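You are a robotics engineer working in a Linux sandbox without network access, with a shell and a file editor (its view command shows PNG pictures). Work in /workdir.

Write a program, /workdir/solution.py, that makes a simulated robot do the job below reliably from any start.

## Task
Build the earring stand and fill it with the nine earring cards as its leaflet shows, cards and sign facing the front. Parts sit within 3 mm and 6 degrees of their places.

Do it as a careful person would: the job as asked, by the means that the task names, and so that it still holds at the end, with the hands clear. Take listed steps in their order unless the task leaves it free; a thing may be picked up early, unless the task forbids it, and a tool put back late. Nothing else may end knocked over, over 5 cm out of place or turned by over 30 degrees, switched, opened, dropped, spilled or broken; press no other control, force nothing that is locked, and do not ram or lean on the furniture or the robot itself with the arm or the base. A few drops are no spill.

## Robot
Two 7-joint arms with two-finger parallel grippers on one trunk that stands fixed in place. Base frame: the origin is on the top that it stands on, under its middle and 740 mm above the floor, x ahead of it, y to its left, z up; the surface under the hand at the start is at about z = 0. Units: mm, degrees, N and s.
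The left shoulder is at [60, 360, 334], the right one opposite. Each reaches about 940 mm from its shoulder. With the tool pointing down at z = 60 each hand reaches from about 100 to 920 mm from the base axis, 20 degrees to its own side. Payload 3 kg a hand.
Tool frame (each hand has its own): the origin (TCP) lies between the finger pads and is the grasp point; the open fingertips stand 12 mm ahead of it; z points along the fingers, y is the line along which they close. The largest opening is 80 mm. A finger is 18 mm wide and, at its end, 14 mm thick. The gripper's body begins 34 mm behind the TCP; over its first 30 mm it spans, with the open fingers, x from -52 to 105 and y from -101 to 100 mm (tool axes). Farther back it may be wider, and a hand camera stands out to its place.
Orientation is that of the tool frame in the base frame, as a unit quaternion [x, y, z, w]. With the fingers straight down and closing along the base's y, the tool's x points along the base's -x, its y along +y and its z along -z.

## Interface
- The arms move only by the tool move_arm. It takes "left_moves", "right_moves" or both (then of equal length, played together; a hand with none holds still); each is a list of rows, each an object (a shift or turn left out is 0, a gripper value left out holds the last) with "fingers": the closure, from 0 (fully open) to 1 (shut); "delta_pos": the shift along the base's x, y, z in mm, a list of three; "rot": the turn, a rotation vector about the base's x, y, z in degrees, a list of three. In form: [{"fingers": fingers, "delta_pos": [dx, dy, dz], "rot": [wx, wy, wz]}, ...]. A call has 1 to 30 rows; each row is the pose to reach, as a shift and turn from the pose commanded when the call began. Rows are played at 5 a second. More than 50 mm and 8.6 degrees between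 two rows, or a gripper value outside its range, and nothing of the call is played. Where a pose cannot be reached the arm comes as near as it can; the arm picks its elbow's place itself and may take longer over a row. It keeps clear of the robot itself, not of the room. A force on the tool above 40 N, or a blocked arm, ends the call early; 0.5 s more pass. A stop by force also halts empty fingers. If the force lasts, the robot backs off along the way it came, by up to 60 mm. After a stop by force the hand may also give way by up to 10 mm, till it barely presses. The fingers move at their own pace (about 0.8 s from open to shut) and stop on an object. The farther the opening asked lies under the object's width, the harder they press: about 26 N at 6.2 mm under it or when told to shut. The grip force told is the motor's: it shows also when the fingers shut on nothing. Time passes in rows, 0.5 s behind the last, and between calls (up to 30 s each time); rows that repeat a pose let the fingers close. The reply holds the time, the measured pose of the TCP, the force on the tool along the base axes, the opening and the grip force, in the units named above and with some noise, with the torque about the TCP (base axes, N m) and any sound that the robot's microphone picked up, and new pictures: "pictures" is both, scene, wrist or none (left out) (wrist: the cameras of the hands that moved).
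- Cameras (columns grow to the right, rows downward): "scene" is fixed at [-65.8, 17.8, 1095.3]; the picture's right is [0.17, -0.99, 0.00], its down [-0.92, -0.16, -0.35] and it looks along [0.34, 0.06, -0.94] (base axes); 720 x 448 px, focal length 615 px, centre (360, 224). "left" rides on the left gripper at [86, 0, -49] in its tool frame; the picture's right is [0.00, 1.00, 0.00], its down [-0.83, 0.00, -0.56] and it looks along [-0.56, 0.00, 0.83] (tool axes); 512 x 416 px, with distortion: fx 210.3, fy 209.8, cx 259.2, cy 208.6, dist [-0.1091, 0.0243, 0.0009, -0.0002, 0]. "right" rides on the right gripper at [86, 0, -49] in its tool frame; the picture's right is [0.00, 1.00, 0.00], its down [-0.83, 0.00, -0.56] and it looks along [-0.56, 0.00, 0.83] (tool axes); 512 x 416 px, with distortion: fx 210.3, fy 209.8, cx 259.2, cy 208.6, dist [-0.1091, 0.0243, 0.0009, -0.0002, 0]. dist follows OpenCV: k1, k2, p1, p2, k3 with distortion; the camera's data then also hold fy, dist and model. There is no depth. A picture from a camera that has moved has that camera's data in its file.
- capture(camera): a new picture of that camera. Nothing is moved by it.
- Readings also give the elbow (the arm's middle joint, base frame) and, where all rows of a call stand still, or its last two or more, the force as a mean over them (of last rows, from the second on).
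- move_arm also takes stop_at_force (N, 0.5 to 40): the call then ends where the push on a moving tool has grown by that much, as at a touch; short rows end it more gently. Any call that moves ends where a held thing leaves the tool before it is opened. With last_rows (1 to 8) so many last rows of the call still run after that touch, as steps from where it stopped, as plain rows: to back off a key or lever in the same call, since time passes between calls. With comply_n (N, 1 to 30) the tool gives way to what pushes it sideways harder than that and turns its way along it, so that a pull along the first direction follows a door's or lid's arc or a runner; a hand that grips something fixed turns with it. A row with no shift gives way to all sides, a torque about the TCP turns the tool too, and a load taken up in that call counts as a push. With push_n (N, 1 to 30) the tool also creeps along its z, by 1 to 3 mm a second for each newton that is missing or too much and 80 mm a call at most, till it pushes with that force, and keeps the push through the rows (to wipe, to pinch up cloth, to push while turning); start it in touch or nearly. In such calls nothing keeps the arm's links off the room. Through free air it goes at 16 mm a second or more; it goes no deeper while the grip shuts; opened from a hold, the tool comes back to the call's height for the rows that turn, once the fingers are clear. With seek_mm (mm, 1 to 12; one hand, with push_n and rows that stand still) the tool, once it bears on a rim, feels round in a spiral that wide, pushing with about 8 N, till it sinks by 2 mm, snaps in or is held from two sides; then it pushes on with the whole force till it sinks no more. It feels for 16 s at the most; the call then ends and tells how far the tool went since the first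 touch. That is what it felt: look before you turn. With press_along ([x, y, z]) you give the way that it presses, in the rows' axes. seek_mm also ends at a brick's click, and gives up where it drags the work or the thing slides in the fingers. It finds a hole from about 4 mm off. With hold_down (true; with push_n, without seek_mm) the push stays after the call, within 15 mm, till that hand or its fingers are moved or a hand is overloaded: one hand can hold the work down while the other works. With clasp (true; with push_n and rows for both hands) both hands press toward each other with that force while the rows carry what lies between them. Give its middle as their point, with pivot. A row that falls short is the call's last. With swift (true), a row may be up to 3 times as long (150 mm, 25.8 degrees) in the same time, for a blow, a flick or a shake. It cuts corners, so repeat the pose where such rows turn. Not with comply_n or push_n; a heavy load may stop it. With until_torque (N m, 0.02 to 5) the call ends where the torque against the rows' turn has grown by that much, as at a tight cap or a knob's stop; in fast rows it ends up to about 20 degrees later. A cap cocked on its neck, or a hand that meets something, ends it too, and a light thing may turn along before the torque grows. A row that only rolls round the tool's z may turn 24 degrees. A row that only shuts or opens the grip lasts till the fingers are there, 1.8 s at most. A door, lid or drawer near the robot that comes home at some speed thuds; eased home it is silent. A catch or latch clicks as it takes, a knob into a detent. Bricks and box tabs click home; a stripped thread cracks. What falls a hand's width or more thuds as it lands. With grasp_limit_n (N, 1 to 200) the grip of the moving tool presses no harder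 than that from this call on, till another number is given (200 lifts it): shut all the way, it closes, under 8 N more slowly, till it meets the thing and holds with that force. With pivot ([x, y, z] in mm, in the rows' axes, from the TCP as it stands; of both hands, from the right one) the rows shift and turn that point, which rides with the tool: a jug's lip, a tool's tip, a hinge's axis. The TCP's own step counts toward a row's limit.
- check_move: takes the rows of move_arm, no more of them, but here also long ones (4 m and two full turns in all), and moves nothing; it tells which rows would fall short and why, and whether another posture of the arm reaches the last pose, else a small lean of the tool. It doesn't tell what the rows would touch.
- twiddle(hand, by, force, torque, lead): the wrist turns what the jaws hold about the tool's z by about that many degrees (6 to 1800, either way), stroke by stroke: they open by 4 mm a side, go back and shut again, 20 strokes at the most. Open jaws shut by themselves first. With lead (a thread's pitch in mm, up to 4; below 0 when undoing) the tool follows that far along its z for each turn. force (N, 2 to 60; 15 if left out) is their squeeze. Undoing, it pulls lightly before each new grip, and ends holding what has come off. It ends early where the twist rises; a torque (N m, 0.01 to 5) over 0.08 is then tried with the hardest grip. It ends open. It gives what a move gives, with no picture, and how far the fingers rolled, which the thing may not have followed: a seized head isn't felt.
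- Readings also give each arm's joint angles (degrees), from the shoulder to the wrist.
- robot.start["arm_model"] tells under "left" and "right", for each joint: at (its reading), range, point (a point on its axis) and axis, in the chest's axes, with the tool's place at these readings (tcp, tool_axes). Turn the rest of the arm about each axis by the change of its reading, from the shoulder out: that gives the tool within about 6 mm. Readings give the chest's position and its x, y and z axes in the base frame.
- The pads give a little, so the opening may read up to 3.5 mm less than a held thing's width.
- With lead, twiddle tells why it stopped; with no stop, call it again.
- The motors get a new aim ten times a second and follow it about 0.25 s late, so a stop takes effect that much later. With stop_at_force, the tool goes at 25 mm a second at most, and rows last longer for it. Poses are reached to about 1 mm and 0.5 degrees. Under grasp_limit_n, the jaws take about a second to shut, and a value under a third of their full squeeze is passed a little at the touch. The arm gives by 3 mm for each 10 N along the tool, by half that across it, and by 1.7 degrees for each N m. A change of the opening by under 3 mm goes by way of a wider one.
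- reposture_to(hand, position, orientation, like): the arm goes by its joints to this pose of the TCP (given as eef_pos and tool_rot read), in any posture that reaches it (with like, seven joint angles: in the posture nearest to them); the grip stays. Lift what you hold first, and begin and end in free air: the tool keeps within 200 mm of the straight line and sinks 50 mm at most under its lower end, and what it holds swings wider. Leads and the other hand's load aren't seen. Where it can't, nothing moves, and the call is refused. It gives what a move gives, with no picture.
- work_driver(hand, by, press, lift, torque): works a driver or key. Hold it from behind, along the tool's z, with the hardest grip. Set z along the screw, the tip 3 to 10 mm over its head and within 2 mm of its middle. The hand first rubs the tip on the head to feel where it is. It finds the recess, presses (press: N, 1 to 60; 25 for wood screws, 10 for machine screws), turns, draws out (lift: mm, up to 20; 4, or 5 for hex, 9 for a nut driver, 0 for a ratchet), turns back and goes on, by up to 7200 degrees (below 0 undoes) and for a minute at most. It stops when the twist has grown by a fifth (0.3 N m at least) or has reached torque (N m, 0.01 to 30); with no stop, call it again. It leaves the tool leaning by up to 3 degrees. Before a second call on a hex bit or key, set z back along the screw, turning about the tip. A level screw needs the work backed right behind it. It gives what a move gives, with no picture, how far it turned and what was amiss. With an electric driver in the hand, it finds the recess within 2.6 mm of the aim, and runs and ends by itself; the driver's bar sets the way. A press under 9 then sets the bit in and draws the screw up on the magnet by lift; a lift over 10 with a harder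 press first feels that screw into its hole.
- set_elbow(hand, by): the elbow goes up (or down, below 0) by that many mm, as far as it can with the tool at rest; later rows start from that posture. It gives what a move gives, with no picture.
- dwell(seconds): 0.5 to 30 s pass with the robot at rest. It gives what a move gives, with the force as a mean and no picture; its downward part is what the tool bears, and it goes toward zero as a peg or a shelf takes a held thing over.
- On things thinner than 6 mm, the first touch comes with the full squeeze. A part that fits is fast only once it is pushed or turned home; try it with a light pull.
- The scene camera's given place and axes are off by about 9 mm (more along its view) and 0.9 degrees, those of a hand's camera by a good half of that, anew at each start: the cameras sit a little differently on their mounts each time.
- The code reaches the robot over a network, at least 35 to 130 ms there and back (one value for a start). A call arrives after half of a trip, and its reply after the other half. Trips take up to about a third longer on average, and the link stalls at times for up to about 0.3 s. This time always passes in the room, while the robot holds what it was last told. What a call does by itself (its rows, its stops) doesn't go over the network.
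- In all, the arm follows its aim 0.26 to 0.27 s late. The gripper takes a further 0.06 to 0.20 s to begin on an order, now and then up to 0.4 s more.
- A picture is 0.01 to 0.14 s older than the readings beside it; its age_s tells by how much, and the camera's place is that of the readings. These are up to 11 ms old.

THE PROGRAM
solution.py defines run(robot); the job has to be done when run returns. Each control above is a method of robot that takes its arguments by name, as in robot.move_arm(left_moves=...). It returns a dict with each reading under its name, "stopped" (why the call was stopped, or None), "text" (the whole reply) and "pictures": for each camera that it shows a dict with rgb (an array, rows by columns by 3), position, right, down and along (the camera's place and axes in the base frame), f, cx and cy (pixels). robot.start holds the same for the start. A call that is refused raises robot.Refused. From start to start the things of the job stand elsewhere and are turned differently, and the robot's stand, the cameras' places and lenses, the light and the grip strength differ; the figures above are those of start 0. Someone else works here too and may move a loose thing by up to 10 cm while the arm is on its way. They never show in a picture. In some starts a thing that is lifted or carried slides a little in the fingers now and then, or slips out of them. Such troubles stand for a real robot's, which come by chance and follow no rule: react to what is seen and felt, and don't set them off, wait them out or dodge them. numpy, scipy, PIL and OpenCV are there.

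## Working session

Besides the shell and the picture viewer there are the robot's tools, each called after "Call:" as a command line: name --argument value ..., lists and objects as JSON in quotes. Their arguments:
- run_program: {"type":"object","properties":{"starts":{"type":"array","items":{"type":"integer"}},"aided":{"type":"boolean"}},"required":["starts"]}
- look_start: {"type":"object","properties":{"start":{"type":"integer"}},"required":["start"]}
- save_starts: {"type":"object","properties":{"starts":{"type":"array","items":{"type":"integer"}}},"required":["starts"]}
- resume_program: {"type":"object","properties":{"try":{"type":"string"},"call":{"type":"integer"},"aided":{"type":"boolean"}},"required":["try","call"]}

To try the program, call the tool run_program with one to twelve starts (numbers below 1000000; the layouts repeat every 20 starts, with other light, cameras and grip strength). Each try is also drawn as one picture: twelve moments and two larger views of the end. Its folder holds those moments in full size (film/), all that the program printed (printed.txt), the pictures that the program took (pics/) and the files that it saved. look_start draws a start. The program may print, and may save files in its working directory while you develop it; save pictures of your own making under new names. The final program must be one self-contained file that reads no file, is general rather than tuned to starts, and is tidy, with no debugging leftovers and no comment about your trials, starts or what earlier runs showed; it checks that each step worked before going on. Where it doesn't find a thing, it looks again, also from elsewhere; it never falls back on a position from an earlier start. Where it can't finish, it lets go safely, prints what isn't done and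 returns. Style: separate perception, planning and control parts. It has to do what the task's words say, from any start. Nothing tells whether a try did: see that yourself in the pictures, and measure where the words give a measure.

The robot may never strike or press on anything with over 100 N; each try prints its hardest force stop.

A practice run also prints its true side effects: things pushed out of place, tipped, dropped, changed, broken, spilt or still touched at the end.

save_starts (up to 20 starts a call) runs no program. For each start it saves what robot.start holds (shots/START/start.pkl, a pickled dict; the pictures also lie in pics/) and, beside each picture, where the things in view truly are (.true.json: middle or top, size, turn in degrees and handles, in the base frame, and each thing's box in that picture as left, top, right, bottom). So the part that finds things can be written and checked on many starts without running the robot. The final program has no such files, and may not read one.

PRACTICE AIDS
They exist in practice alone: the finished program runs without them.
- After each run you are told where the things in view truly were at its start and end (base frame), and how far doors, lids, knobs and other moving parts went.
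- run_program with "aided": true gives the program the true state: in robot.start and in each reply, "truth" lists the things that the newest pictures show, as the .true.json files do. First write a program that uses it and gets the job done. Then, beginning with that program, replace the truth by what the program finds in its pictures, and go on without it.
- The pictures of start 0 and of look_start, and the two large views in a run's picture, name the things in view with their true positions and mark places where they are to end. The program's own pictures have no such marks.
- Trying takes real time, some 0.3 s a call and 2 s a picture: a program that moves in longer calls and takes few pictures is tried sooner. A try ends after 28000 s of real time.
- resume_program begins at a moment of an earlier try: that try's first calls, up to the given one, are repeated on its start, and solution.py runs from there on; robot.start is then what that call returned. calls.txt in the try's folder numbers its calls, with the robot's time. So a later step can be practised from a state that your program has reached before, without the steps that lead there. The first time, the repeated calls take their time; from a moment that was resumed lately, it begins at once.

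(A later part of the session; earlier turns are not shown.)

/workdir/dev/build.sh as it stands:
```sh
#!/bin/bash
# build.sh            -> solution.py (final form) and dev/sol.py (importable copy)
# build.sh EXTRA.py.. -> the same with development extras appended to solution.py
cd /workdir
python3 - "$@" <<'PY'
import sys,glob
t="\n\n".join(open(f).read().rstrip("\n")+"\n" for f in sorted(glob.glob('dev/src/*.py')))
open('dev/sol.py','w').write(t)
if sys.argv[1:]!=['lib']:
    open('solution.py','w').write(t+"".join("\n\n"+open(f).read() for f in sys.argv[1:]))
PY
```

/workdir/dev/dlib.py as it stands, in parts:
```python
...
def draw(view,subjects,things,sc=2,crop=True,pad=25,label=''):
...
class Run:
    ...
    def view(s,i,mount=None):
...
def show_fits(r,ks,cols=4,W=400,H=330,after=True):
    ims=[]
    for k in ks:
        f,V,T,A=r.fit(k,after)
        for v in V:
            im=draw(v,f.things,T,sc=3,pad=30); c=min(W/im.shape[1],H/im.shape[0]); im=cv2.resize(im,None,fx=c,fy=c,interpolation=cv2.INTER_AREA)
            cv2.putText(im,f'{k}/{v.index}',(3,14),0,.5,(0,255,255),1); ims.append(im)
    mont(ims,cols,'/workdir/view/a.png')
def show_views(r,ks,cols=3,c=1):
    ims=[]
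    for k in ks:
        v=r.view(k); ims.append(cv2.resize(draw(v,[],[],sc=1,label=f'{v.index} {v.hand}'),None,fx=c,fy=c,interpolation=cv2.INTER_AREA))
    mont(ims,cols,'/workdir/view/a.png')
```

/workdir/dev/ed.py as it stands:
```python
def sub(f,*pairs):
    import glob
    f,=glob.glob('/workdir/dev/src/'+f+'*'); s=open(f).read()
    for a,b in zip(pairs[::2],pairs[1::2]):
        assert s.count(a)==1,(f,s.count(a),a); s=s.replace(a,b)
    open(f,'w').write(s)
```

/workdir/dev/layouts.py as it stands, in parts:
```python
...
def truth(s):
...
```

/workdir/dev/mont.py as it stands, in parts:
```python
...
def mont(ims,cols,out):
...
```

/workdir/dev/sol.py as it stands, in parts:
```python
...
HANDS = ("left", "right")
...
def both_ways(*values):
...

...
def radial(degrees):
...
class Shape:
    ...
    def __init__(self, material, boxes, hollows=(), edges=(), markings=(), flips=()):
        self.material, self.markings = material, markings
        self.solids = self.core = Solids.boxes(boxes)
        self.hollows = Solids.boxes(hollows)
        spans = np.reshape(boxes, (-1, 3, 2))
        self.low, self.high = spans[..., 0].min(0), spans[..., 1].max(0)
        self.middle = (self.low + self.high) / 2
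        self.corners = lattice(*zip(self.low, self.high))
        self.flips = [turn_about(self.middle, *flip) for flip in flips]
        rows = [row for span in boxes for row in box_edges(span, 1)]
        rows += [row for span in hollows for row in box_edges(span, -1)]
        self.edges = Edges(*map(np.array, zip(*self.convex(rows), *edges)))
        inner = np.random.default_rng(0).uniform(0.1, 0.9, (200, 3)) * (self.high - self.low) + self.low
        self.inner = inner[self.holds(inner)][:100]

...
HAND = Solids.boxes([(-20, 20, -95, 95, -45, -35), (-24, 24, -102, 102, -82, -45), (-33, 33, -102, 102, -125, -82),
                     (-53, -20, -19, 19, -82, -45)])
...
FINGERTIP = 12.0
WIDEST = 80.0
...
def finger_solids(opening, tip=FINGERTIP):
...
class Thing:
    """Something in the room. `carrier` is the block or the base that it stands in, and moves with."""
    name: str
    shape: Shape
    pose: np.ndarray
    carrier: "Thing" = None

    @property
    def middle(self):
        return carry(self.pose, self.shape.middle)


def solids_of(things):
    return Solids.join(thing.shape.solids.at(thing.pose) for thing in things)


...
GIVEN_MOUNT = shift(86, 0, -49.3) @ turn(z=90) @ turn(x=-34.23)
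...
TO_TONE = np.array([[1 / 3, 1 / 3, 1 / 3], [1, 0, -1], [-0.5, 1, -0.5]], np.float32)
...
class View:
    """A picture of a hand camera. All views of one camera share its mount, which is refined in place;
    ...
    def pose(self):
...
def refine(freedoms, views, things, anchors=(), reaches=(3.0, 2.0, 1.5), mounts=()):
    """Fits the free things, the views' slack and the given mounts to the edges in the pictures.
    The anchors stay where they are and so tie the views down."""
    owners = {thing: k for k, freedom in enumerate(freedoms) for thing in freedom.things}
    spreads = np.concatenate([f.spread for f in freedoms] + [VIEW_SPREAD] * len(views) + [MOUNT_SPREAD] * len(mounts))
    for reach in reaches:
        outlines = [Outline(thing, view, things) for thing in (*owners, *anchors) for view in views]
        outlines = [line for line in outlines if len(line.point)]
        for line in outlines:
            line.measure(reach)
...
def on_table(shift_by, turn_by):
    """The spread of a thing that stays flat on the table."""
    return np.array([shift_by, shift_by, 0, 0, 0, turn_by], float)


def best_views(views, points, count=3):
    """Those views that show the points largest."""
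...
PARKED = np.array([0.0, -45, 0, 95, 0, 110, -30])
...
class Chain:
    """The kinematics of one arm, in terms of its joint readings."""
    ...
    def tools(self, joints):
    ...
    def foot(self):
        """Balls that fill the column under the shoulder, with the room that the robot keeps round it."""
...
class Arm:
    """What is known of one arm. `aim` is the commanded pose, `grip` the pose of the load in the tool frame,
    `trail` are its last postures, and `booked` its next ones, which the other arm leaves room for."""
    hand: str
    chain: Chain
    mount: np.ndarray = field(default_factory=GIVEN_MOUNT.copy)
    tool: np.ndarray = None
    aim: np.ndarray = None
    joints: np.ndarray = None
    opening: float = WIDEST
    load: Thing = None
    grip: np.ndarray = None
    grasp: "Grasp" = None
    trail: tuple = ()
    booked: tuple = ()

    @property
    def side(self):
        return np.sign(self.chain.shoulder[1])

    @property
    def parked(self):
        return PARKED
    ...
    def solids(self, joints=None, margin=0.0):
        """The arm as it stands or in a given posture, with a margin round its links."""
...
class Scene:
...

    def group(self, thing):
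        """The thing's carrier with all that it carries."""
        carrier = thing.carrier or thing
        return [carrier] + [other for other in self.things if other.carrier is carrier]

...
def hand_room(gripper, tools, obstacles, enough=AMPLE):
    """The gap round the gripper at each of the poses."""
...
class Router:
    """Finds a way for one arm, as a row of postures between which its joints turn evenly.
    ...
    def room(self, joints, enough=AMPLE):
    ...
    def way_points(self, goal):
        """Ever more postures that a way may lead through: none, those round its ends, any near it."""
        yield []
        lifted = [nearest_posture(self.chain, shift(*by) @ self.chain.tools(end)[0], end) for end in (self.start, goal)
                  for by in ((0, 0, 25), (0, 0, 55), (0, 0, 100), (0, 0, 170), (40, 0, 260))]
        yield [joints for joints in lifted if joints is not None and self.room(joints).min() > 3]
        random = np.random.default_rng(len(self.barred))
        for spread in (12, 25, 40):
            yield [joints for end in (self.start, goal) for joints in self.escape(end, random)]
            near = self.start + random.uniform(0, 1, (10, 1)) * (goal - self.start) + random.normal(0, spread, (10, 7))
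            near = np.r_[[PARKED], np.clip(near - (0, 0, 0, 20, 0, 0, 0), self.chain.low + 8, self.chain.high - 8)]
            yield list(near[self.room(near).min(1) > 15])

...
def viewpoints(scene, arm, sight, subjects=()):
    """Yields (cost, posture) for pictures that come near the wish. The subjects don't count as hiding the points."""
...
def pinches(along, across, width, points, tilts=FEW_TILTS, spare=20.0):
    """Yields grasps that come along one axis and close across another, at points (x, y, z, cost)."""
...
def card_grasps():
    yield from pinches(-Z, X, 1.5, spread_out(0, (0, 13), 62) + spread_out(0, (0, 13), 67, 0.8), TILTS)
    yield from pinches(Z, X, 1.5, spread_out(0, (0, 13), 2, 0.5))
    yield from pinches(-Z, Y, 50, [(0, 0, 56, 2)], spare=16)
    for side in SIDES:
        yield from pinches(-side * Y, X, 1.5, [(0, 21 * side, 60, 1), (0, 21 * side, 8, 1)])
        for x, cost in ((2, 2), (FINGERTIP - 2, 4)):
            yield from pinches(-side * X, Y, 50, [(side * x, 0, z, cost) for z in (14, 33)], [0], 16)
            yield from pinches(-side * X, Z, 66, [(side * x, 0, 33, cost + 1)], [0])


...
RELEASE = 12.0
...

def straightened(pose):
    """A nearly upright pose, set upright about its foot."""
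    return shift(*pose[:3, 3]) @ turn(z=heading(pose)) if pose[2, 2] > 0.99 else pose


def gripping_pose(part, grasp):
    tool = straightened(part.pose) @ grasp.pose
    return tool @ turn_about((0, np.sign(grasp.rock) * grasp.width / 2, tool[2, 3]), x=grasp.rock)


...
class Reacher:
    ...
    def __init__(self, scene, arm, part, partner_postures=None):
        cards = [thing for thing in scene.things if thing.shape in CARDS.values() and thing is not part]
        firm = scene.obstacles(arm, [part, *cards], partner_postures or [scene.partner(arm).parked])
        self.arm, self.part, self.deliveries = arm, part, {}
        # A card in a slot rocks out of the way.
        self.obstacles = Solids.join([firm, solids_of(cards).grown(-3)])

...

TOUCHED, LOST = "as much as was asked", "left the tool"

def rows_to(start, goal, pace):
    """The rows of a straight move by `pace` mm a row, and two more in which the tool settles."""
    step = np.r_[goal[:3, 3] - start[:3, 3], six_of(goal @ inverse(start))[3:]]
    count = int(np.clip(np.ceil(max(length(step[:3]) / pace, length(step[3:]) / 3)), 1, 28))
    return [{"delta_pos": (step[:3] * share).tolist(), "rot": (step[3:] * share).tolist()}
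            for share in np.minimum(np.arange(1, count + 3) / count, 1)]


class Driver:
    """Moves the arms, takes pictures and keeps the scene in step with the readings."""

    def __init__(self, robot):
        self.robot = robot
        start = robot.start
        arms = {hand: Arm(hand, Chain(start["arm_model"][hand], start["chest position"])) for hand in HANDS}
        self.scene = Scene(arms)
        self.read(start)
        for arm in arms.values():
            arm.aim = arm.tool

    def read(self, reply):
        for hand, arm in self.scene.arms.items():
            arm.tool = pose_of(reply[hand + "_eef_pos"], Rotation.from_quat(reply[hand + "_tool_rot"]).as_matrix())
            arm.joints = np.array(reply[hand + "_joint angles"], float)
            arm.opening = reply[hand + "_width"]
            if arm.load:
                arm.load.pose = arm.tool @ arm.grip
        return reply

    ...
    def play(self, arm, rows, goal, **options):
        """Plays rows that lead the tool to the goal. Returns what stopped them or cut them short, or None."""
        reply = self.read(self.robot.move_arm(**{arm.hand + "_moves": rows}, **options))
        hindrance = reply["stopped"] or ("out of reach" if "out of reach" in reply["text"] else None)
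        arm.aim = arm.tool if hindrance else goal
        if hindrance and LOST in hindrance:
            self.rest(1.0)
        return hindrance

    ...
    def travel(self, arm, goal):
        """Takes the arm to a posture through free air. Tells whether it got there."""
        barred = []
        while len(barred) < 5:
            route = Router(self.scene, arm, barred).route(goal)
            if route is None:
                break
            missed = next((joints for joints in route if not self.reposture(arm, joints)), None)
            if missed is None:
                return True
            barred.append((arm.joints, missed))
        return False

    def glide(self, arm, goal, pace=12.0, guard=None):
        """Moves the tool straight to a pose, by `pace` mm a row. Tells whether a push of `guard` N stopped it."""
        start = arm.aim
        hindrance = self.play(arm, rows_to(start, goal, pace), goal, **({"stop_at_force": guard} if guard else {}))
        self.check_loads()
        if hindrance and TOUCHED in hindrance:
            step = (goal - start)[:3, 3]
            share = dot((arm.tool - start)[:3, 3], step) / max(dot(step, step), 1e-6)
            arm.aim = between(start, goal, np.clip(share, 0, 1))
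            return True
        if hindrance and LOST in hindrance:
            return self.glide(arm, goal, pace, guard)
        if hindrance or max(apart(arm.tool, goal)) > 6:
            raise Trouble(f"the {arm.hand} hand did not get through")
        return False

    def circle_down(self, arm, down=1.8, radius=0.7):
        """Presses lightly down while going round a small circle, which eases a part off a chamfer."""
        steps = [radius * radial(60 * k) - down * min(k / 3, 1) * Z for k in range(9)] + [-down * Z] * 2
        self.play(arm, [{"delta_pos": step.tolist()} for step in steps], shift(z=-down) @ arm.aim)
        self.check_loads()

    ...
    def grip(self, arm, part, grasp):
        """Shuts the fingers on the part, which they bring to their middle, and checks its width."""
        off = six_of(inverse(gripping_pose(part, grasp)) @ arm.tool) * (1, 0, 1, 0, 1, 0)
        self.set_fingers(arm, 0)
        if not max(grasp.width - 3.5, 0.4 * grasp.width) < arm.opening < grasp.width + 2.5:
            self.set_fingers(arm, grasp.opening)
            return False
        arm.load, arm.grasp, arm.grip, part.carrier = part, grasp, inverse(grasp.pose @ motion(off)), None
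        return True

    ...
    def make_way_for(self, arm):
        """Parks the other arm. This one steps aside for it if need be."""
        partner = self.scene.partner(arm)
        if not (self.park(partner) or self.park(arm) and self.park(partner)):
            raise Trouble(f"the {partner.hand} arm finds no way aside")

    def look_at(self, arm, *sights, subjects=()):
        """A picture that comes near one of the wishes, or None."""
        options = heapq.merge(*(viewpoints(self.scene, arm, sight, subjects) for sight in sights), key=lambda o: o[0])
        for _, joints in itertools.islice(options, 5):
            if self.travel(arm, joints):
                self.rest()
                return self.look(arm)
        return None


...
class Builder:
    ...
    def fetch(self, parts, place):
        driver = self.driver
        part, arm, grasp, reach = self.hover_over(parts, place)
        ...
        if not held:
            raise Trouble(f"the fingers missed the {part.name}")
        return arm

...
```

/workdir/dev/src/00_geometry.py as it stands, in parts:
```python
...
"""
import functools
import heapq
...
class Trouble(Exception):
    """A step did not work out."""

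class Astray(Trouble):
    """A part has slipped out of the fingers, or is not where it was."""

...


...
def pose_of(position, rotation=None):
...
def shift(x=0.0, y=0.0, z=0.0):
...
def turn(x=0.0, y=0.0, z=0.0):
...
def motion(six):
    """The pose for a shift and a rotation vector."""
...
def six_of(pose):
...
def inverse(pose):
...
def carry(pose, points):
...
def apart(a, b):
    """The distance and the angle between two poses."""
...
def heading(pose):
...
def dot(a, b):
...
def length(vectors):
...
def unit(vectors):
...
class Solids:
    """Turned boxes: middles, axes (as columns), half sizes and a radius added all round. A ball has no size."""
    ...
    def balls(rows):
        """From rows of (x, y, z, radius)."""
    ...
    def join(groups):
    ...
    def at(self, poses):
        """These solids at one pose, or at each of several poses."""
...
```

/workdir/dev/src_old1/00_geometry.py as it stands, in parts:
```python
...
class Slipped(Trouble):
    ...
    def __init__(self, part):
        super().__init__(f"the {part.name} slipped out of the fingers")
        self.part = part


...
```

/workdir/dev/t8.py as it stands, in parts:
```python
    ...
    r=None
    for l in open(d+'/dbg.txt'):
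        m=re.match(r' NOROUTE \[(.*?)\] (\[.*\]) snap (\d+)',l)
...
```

```bash
cd /workdir && dev/py - <<'E'
from ed import sub
sub('32','''        for x, cost in ((2, 2), (FINGERTIP - 2, 4)):''','''        yield from pinches(-side * Y, X, 1.5, [(0, 24 * side, 65, 1.5)], both_ways(24, 30))
        for x, cost in ((2, 2), (FINGERTIP - 2, 4)):''')
from dlib import *
for n in ('17_7','17_26','17_9'):
    r=Run(n)
    for h in HANDS:
        V=[r.view(i) for i,e in enumerate(r.d['views']) if e['hand']==h]; T=np.array([v.table_colour@TO_TONE.T for v in V])
        print(n,h,len(V),np.percentile(T,[0,10,50,90,100],axis=0).T.round(2).tolist())
r=Run('17_5'); print([l for l in open(r.dir+'/dbg.txt') if 'SLIP' in l or 'left the' in l])
r8=Run('17_8'); print([l for l in open(r8.dir+'/dbg.txt') if 'SLIP' in l or 'left the' in l])
ims=[]
for q in (r,r8):
    for k in range(-4,0):
        v=q.view(k); ims.append(cv2.resize(draw(v,[],[],sc=1,label=f'{v.index} {v.hand}'),None,fx=.7,fy=.7,interpolation=cv2.INTER_AREA))
mont(ims,4,'/workdir/view/a.png')
E
```

```text
Traceback (most recent call last):
  File "<stdin>", line 6, in <module>
  File "/workdir/dev/dlib.py", line 74, in __init__
    s.dir='/workdir/runs/%03d_start%d'%tuple(map(int,n.split('_'))); s.d=pickle.load(open(s.dir+'/dbg.pkl','rb')); s.startno=int(s.dir.split('start')[1])
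                                                                                     ~~~~^^^^^^^^^^^^^^^^^^^^^^^
FileNotFoundError: [Errno 2] No such file or directory: '/workdir/runs/017_start7/dbg.pkl'
```

View /workdir/view/a.png

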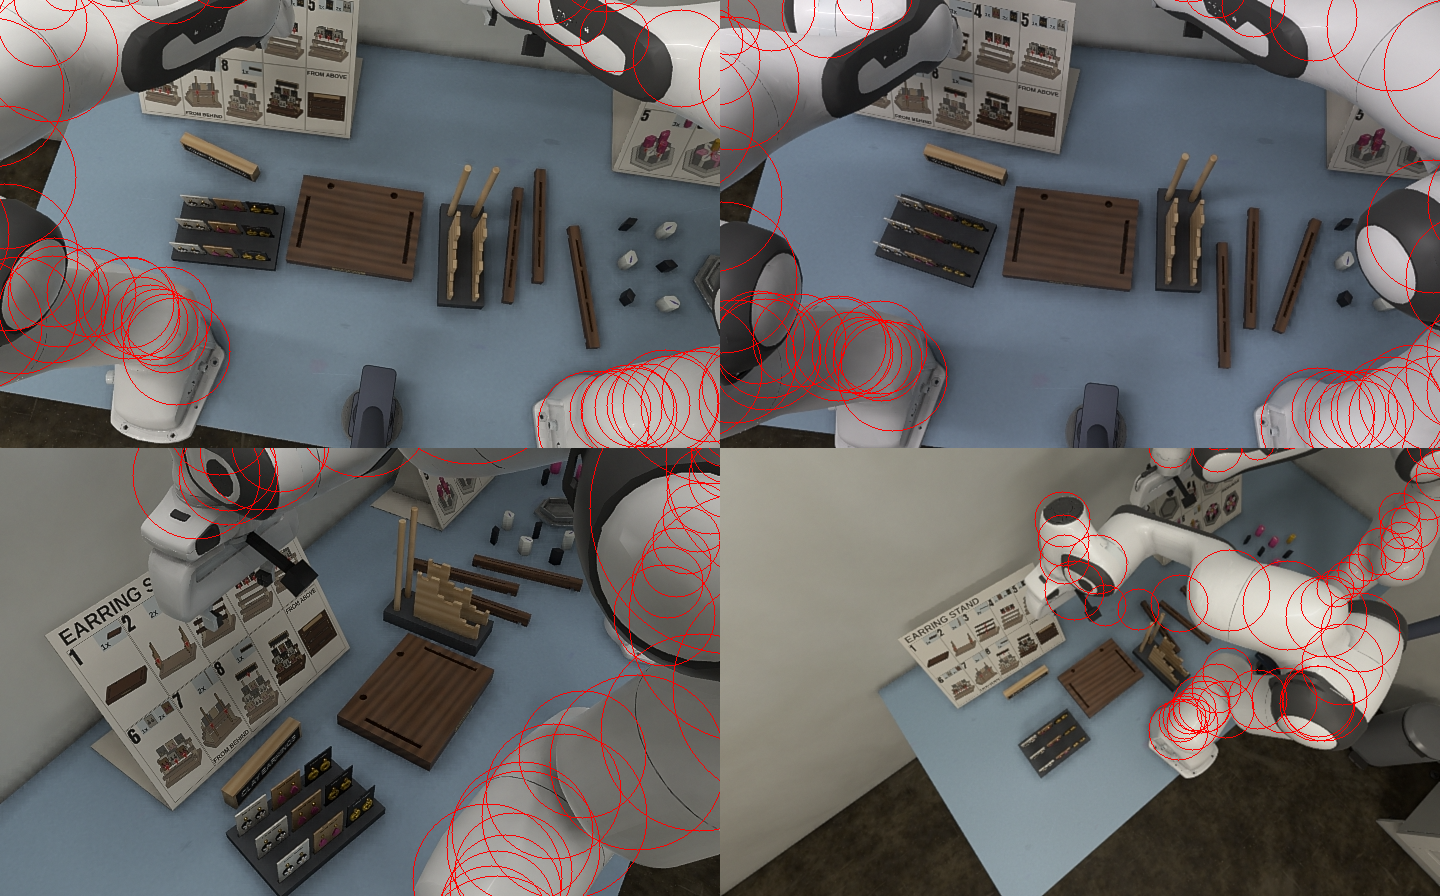

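```bash
cd /workdir && ls runs | grep ^017 | tr '\n' ' '; dev/build.sh lib; dev/py - <<'E'
from dlib import *
for n in ('17_3','17_26','17_4'):
    r=Run(n)
    for h in HANDS:
        V=[r.view(i) for i,e in enumerate(r.d['views']) if e['hand']==h]; T=np.array([v.table_colour@TO_TONE.T for v in V])
        print(n,h,len(V),np.percentile(T,[0,10,50,90,100],axis=0).T.round(2).tolist())
r=Run('17_5'); print([l for l in open(r.dir+'/dbg.txt') if 'SLIP' in l or 'left the' in l])
r8=Run('17_8'); print([l for l in open(r8.dir+'/dbg.txt') if 'SLIP' in l or 'left the' in l])
ims=[]
for q in (r,r8):
    for k in range(-4,0):
        v=q.view(k); ims.append(cv2.resize(draw(v,[],[],sc=1,label=f'{v.index} {v.hand}'),None,fx=.7,fy=.7,interpolation=cv2.INTER_AREA))
mont(ims,4,'/workdir/view/a.png')
E
```

```text
017_start10 017_start16 017_start17 017_start19 017_start21 017_start26 017_start3 017_start31 017_start4 017_start5 017_start8 017_start9 17_3 left 43 [[4.35, 4.47, 4.64, 4.78, 4.9], [-0.2, -0.19, -0.19, -0.17, -0.17], [-0.01, -0.0, 0.0, 0.0, 0.01]]
17_3 right 48 [[4.45, 4.58, 4.71, 4.8, 4.84], [-0.24, -0.23, -0.23, -0.22, -0.21], [0.01, 0.01, 0.02, 0.02, 0.02]]
17_26 left 49 [[4.68, 4.71, 4.85, 4.95, 5.05], [-0.24, -0.23, -0.22, -0.21, -0.21], [0.02, 0.02, 0.02, 0.03, 0.03]]
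17_26 right 52 [[4.59, 4.83, 4.96, 5.07, 5.17], [-0.2, -0.19, -0.18, -0.17, -0.16], [0.02, 0.02, 0.03, 0.03, 0.03]]
17_4 left 37 [[4.45, 4.55, 4.7, 4.87, 4.94], [-0.23, -0.22, -0.21, -0.2, -0.19], [-0.01, -0.0, 0.0, 0.01, 0.01]]
17_4 right 46 [[4.54, 4.63, 4.75, 4.83, 4.87], [-0.2, -0.19, -0.19, -0.18, -0.18], [-0.0, -0.0, 0.0, 0.01, 0.01]]
['STOPPED 68 move_arm stopped in row 10 (left hand): the held thing left the tool; the commanded pose is now the measured one\n', 'SLIP at [321.76 -244.27 53.8 ]\n', 'SLIPVIEW 17 [([322.0, -245.0, 66.0], 0), ([321.0, -289.0, 66.0], 0)]\n', 'SLIPVIEW 18 [([322.0, -245.0, 66.0], 0), ([321.0, -289.0, 66.0], 0)]\n', 'SLIPVIEW 19 [([322.0, -245.0, 66.0], 0), ([321.0, -289.0, 66.0], 0)]\n', 'SLIPVIEW 20 [([322.0, -245.0, 66.0], 0), ([321.0, -289.0, 66.0], 0)]\n']
['STOPPED 187 move_arm stopped in row 10 (right hand): the held thing left the tool; the commanded pose is now the measured one\n', 'SLIP at [351.8 -296.64 49.5 ]\n', 'SLIPVIEW 37 [([353.0, -297.0, 10.0], 0), ([322.0, -20.0, 89.0], 0), ([275.0, -20.0, 55.0], 0)]\n', 'SLIPVIEW 38 [([353.0, -297.0, 10.0], 0), ([322.0, -20.0, 89.0], 0), ([275.0, -20.0, 55.0], 0)]\n', 'SLIPVIEW 39 [([353.0, -297.0, 10.0], 0), ([322.0, -20.0, 89.0], 0), ([275.0, -20.0, 55.0], 0)]\n', 'SLIPVIEW 40 [([353.0, -297.0, 10.0], 0), ([322.0, -20.0, 89.0], 0), ([275.0, -20.0, 55.0], 0)]\n']
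```

View /workdir/view/a.png

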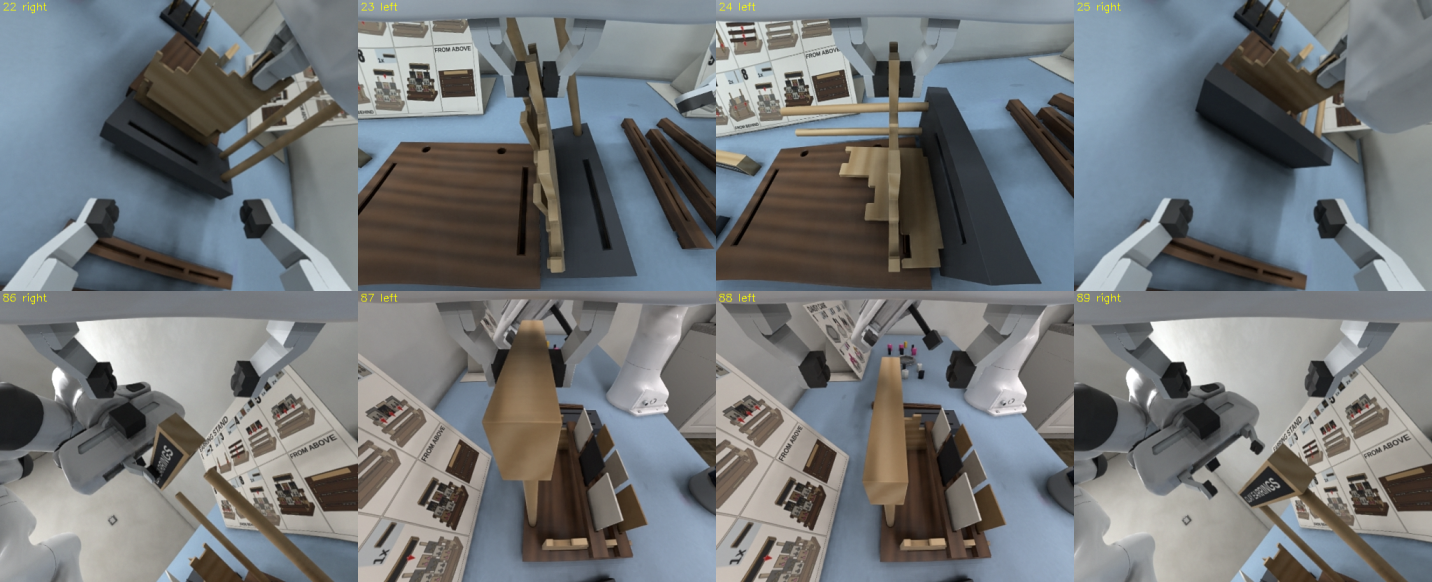

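```bash
cd /workdir && sed -n '/== left cheek/,$p' runs/017_start5/dbg.txt | cut -c1-190 | head -40
```

```text
== left cheek call 55 t 95.8 snap 0
 plan cheek [321.6 -244.89 6. ] left grasp [32. 0. 107.] [0. 0. -1.] 0.0 cost 3.0 [63. 37. 1. 98. -1. 45. 63.]
 SEEN 16 base 0.9 280 0.80; parts 1.0 227 0.97; rail 1.0 345 0.96; rail 1.0 281 0.90; rail 1.0 269 0.95
 fit49 parts block [16] [0.04 0. -0. 0. -0. -0.01] agree 0.97 doubt 0.67
 glide 66 l togo [-0.16 -0.06 -0. ] off [0.16 0.06 0. ] [0.23 -0.12 -0.04] F [-0.8, 0.4, 0.3] w 26.1
 grip True 5.7 F [0.4, 0.2, 0.5]
STOPPED 68 move_arm stopped in row 10 (left hand): the held thing left the tool; the commanded pose is now the measured one
TROUBLE in fetch the cheek slipped out of the fingers snap 1
SLIP at [321.76 -244.27 53.8 ]
SLIPVIEW 17 [([322.0, -245.0, 66.0], 0), ([321.0, -289.0, 66.0], 0)]
SLIPVIEW 18 [([322.0, -245.0, 66.0], 0), ([321.0, -289.0, 66.0], 0)]
SLIPVIEW 19 [([322.0, -245.0, 66.0], 0), ([321.0, -289.0, 66.0], 0)]
SLIPVIEW 20 [([322.0, -245.0, 66.0], 0), ([321.0, -289.0, 66.0], 0)]
== right cheek call 91 t 161.3 snap 2
 plan cheek [320.44 -288.87 6. ] left grasp [32. 0. 107.] [0.14 0. -0.99] 0.0 cost 0.9 [57. 43. 13. 89. -22. 47. 79.]
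 SEEN 21 base 0.7 302 0.77; parts 1.0 217 0.88; rail 1.0 311 0.97; rail 1.0 251 0.96; rail 1.0 247 0.88
 fit50 parts block [21] [0.18 0.13 -0. 0. -0. -0.02] agree 0.88 doubt 0.68
 glide 99 l togo [-0.09 -0.52 -0.6 ] off [0.09 0.52 0.6 ] [0.1 -0.03 0.1 ] F [-0.3, -0.2, -0.4] w 26.2
 grip True 5.8 F [0.7, -1.0, -0.5]
 fit51 base [23, 22] [0.4 11.24 0. 0. -0. -0.41] agree 0.72 doubt 0.69
 fit52 cheek [23, 22] [1.75 -4.8 1.66 7.8 -0.87 -0.05] agree 0.64 doubt 0.85
 glide 108 l togo [-0.67 -0.26 -0.7 ] off [0.67 0.26 0.7 ] [0.05 -0.15 -0.2 ] F [-0.3, -1.7, 0.4] w 5.7
 glide 109 l TOUCH togo [-0.27 -0.36 -24.3 ] off [0.27 0.36 0. ] [0.73 -0.28 -0.05] F [-1.1, -0.5, 1.0] w 5.7
 circle off [0.37 0.46 1.3 ] F [-0.6, -0.1, 4.6]
 glide 111 l TOUCH togo [-0.27 -0.36 -24.1 ] off [0.27 0.36 1.6 ] [0.74 0.07 -0.15] F [-0.3, 0.6, 2.1] w 5.7
 fit53 base [24, 25] [0. 0. 0. 0. 0. 0.] agree 0.55 doubt 0.75
TROUBLE in deliver the stand is not where it was snap 3
END cpu 16 s, 26 views, 114 calls, t 200
```

```bash
cd /workdir && cat > dev/src/40_control.py <<'E'
# ======================================================================================================
# Control
# ======================================================================================================

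TOUCHED, LOST, SHORT = "as much as was asked", "left the tool", "out of reach"


def rows_to(start, goal, pace):
    """The rows of a straight move by `pace` mm a row, and two more in which the tool settles."""
    step = np.r_[goal[:3, 3] - start[:3, 3], six_of(goal @ inverse(start))[3:]]
    count = int(np.clip(np.ceil(max(length(step[:3]) / pace, length(step[3:]) / 3)), 1, 28))
    return [{"delta_pos": (step[:3] * share).tolist(), "rot": (step[3:] * share).tolist()}
            for share in np.minimum(np.arange(1, count + 3) / count, 1)]


class Driver:
    """Moves the arms, takes pictures and keeps the scene in step with the readings."""

    def __init__(self, robot):
        self.robot = robot
        start = robot.start
        arms = {hand: Arm(hand, Chain(start["arm_model"][hand], start["chest position"])) for hand in HANDS}
        self.scene = Scene(arms)
        self.read(start)
        for arm in arms.values():
            arm.aim = arm.tool

    def read(self, reply):
        """Takes the readings over, and notices a load that is gone."""
        for hand, arm in self.scene.arms.items():
            arm.tool = pose_of(reply[hand + "_eef_pos"], Rotation.from_quat(reply[hand + "_tool_rot"]).as_matrix())
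            arm.joints = np.array(reply[hand + "_joint angles"], float)
            arm.opening = reply[hand + "_width"]
        if arm := self.scene.loaded_arm():
            part = arm.load
            part.pose = arm.tool @ arm.grip
            if arm.opening < 0.4 * part.shape.size.min():
                arm.load, part.pose = None, shift(z=-part.corners[:, 2].min()) @ part.pose
                raise Trouble(f"the {part.name} slipped out of the fingers")

    def hindrance(self, reply, arm, goal):
        """Reads the reply to a move. Returns what stopped the move or cut it short, or None."""
        hindrance = reply["stopped"] or (SHORT if SHORT in reply["text"] else None)
        try:
            self.read(reply)
        finally:
            arm.aim = arm.tool if hindrance else goal
        if hindrance and LOST in hindrance:
            self.rest(1.0)
        return hindrance

    def play(self, arm, rows, goal, **options):
        return self.hindrance(self.robot.move_arm(**{arm.hand + "_moves": rows}, **options), arm, goal)

    def turn_joints(self, arm, joints):
        tool = arm.chain.tools(joints)[0]
        reply = self.robot.reposture_to(hand=arm.hand, position=tool[:3, 3].tolist(), like=joints.tolist(),
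                                        orientation=Rotation.from_matrix(tool[:3, :3]).as_quat().tolist())
        return self.hindrance(reply, arm, tool)

    def rest(self, seconds=0.5):
        self.read(self.robot.dwell(seconds=seconds))

    def look(self, arm):
        return self.view_in(self.robot.capture(camera=arm.hand), arm)

    def view_in(self, reply, arm):
        picture = reply["pictures"][arm.hand]
        axes = Rotation.from_matrix(np.transpose([picture[key] for key in ("right", "down", "along")])).as_matrix()
        tool = pose_of(arm.tool[:3, 3], axes @ GIVEN_MOUNT[:3, :3].T)
        own = Solids.join([HAND, finger_solids(arm.opening)]).at(tool)
        cover = Solids.join([own, Solids.balls(arm.chain.foot()), self.scene.partner(arm).solids()])
        return View(picture, tool, arm.mount, cover)

    def reposture(self, arm, joints):
        """Turns the joints evenly to a posture, or glides there if it is near. Tells whether the arm got there.
        An arm that meets something goes back."""
        start, tool = arm.joints, arm.chain.tools(joints)[0]
        try:
            hindrance = self.turn_joints(arm, joints)
        except self.robot.Refused:
            return np.abs(joints - start).max() < 20 and not self.play(arm, rows_to(arm.aim, tool, 8), tool)
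        if hindrance and LOST not in hindrance:
            with contextlib.suppress(self.robot.Refused):
                self.turn_joints(arm, start)
            raise Trouble(f"the {arm.hand} arm was stopped on its way")
        return not hindrance and np.abs(arm.joints - joints).max() < 12

    def travel(self, arm, goal):
        """Takes the arm to a posture through free air. Tells whether it got there."""
        barred = []
        while len(barred) < 4:
            route = Router(self.scene, arm, barred).route(goal)
            if route is None:
                break
            legs = itertools.pairwise([arm.joints, *route])
            missed = next((leg for leg in legs if not self.reposture(arm, leg[1])), None)
            if missed is None:
                return True
            barred.append(missed)
        return False

    def go(self, arm, goal):
        if not self.travel(arm, goal):
            raise Trouble(f"the {arm.hand} arm finds no way")

    def glide(self, arm, goal, pace=6.0, guard=None):
        """Moves the tool straight to a pose, by `pace` mm a row. Tells whether a push of `guard` N stopped it."""
        start = arm.aim
        hindrance = self.play(arm, rows_to(start, goal, pace), goal, **({"stop_at_force": guard} if guard else {}))
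        if hindrance and TOUCHED in hindrance:
            way = unit((goal - start)[:3, 3])
            arm.aim = pose_of(start[:3, 3] + way * dot(way, (arm.tool - start)[:3, 3]), arm.tool[:3, :3])
            return True
        if hindrance and LOST in hindrance:
            return self.glide(arm, goal, pace, guard)
        if hindrance or max(apart(arm.tool, goal)) > 6:
            raise Trouble(f"the {arm.hand} hand did not get through")
        return False

    def circle_down(self, arm, down=1.8, radius=0.7):
        """Presses lightly down while going round a small circle, which eases a part off a chamfer."""
        steps = [radius * radial(60 * k) - down * min(k / 3, 1) * Z for k in range(9)] + [-down * Z] * 2
        self.play(arm, [{"delta_pos": step.tolist()} for step in steps], shift(z=-down) @ arm.aim)

    def set_fingers(self, arm, opening):
        for _ in range(2):
            if abs(opening - arm.opening) < 1 or not self.play(arm, [{"fingers": 1 - opening / WIDEST}] * 2, arm.aim):
                return

    def grip(self, arm, part, grasp):
        """Shuts the fingers on the part, which they bring to their middle, and checks its width."""
        off = six_of(inverse(gripping_pose(part, grasp)) @ arm.tool) * (1, 0, 1, 0, 1, 0)
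        self.set_fingers(arm, 0)
        if not max(grasp.width - 3.5, 0.4 * grasp.width) < arm.opening < grasp.width + 2.5:
            self.set_fingers(arm, grasp.opening)
            raise Trouble(f"the fingers missed the {part.name}")
        self.scene.partner(arm).load = part.carrier = None
        arm.load, arm.grasp, arm.grip = part, grasp, inverse(grasp.pose @ motion(off))

    def release(self, arm, part):
        """Opens the fingers, well clear of the part if there is room for that."""
        obstacles = self.scene.obstacles(arm, [part])
        openings = np.minimum(arm.grasp.width + np.array([40, 26, RELEASE]), WIDEST).tolist()
        roomy = (opening for opening in openings if hand_room(finger_solids(opening), [arm.tool], obstacles)[0] > 4)
        arm.load = None
        self.set_fingers(arm, next(roomy, openings[-1]))

    def park(self, arm):
        return np.abs(arm.joints - PARKED).max() < 12 or self.travel(arm, PARKED)

    def make_way_for(self, arm):
        """Parks the other arm. This one steps aside for it if need be."""
        partner = self.scene.partner(arm)
        if not (self.park(partner) or self.park(arm) and self.park(partner)):
            raise Trouble(f"the {partner.hand} arm finds no way aside")

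    def look_at(self, arm, *sights, subjects=()):
        """A picture that comes near one of the wishes, or None."""
        options = heapq.merge(*(viewpoints(self.scene, arm, sight, subjects) for sight in sights), key=cost_of)
        for _, joints in itertools.islice(options, 5):
            if self.travel(arm, joints):
                return self.clear_look(arm)
        return None

    def clear_look(self, arm):
        """A picture from where the hand is, once it is at rest, with empty fingers wide open if there is room."""
        roomy = hand_room(finger_solids(WIDEST), [arm.tool], self.scene.obstacles(arm))[0] > 5
        if roomy and not arm.load and arm.opening < WIDEST - 2:
            self.set_fingers(arm, WIDEST)
        else:
            self.rest()
        return self.look(arm)
E
dev/py - <<'E'
from ed import sub
s=open('/workdir/dev/src/00_geometry.py').read()
sub('00',s[s.index('class Astray'):s.index('# =====')],'','import functools','import collections\nimport contextlib\nimport functools')
sub('10','''        self.middle = (self.low + self.high) / 2
''','''        self.middle, self.size = (self.low + self.high) / 2, self.high - self.low
''','''        return carry(self.pose, self.shape.middle)
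''','''        return carry(self.pose, self.shape.middle)

    @property
    def corners(self):
        return carry(self.pose, self.shape.corners)
''')
sub('30','''    @property
    def parked(self):
        return PARKED

''','','''    trail: tuple = ()
''','','''`grip` the pose of the load in the tool frame,
    `trail` are its last postures, and `booked` its next ones, which the other arm leaves room for.''','''`grip` the pose of the load in the tool frame,
    and `booked` are its next postures, which the other arm leaves room for.''',
'''    def group(self''','''    def loaded_arm(self):
        return next((arm for arm in self.arms.values() if arm.load), None)

    def group(self''','''], float)


PARKED''','''], float)
PARKED''')
sub('34','[scene.partner(arm).parked]','[PARKED]','''def straightened(pose):
    """A nearly upright pose, set upright about its foot."""
    return shift(*pose[:3, 3]) @ turn(z=heading(pose)) if pose[2, 2] > 0.99 else pose


def gripping_pose(part, grasp):
    tool = straightened(part.pose) @ grasp.pose
''','''def gripping_pose(part, grasp):
    """Where the tool has to be. A part that leans in a slot will be set upright by the fingers."""
    tool = (shift(*part.pose[:3, 3]) @ turn(z=heading(part.pose)) if part.carrier else part.pose) @ grasp.pose
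''')
E
sed -i 's/[a-z]*\.parked/PARKED/g' dev/t4.py dev/t11.py; dev/build.sh lib
```

```text
(no output)
```

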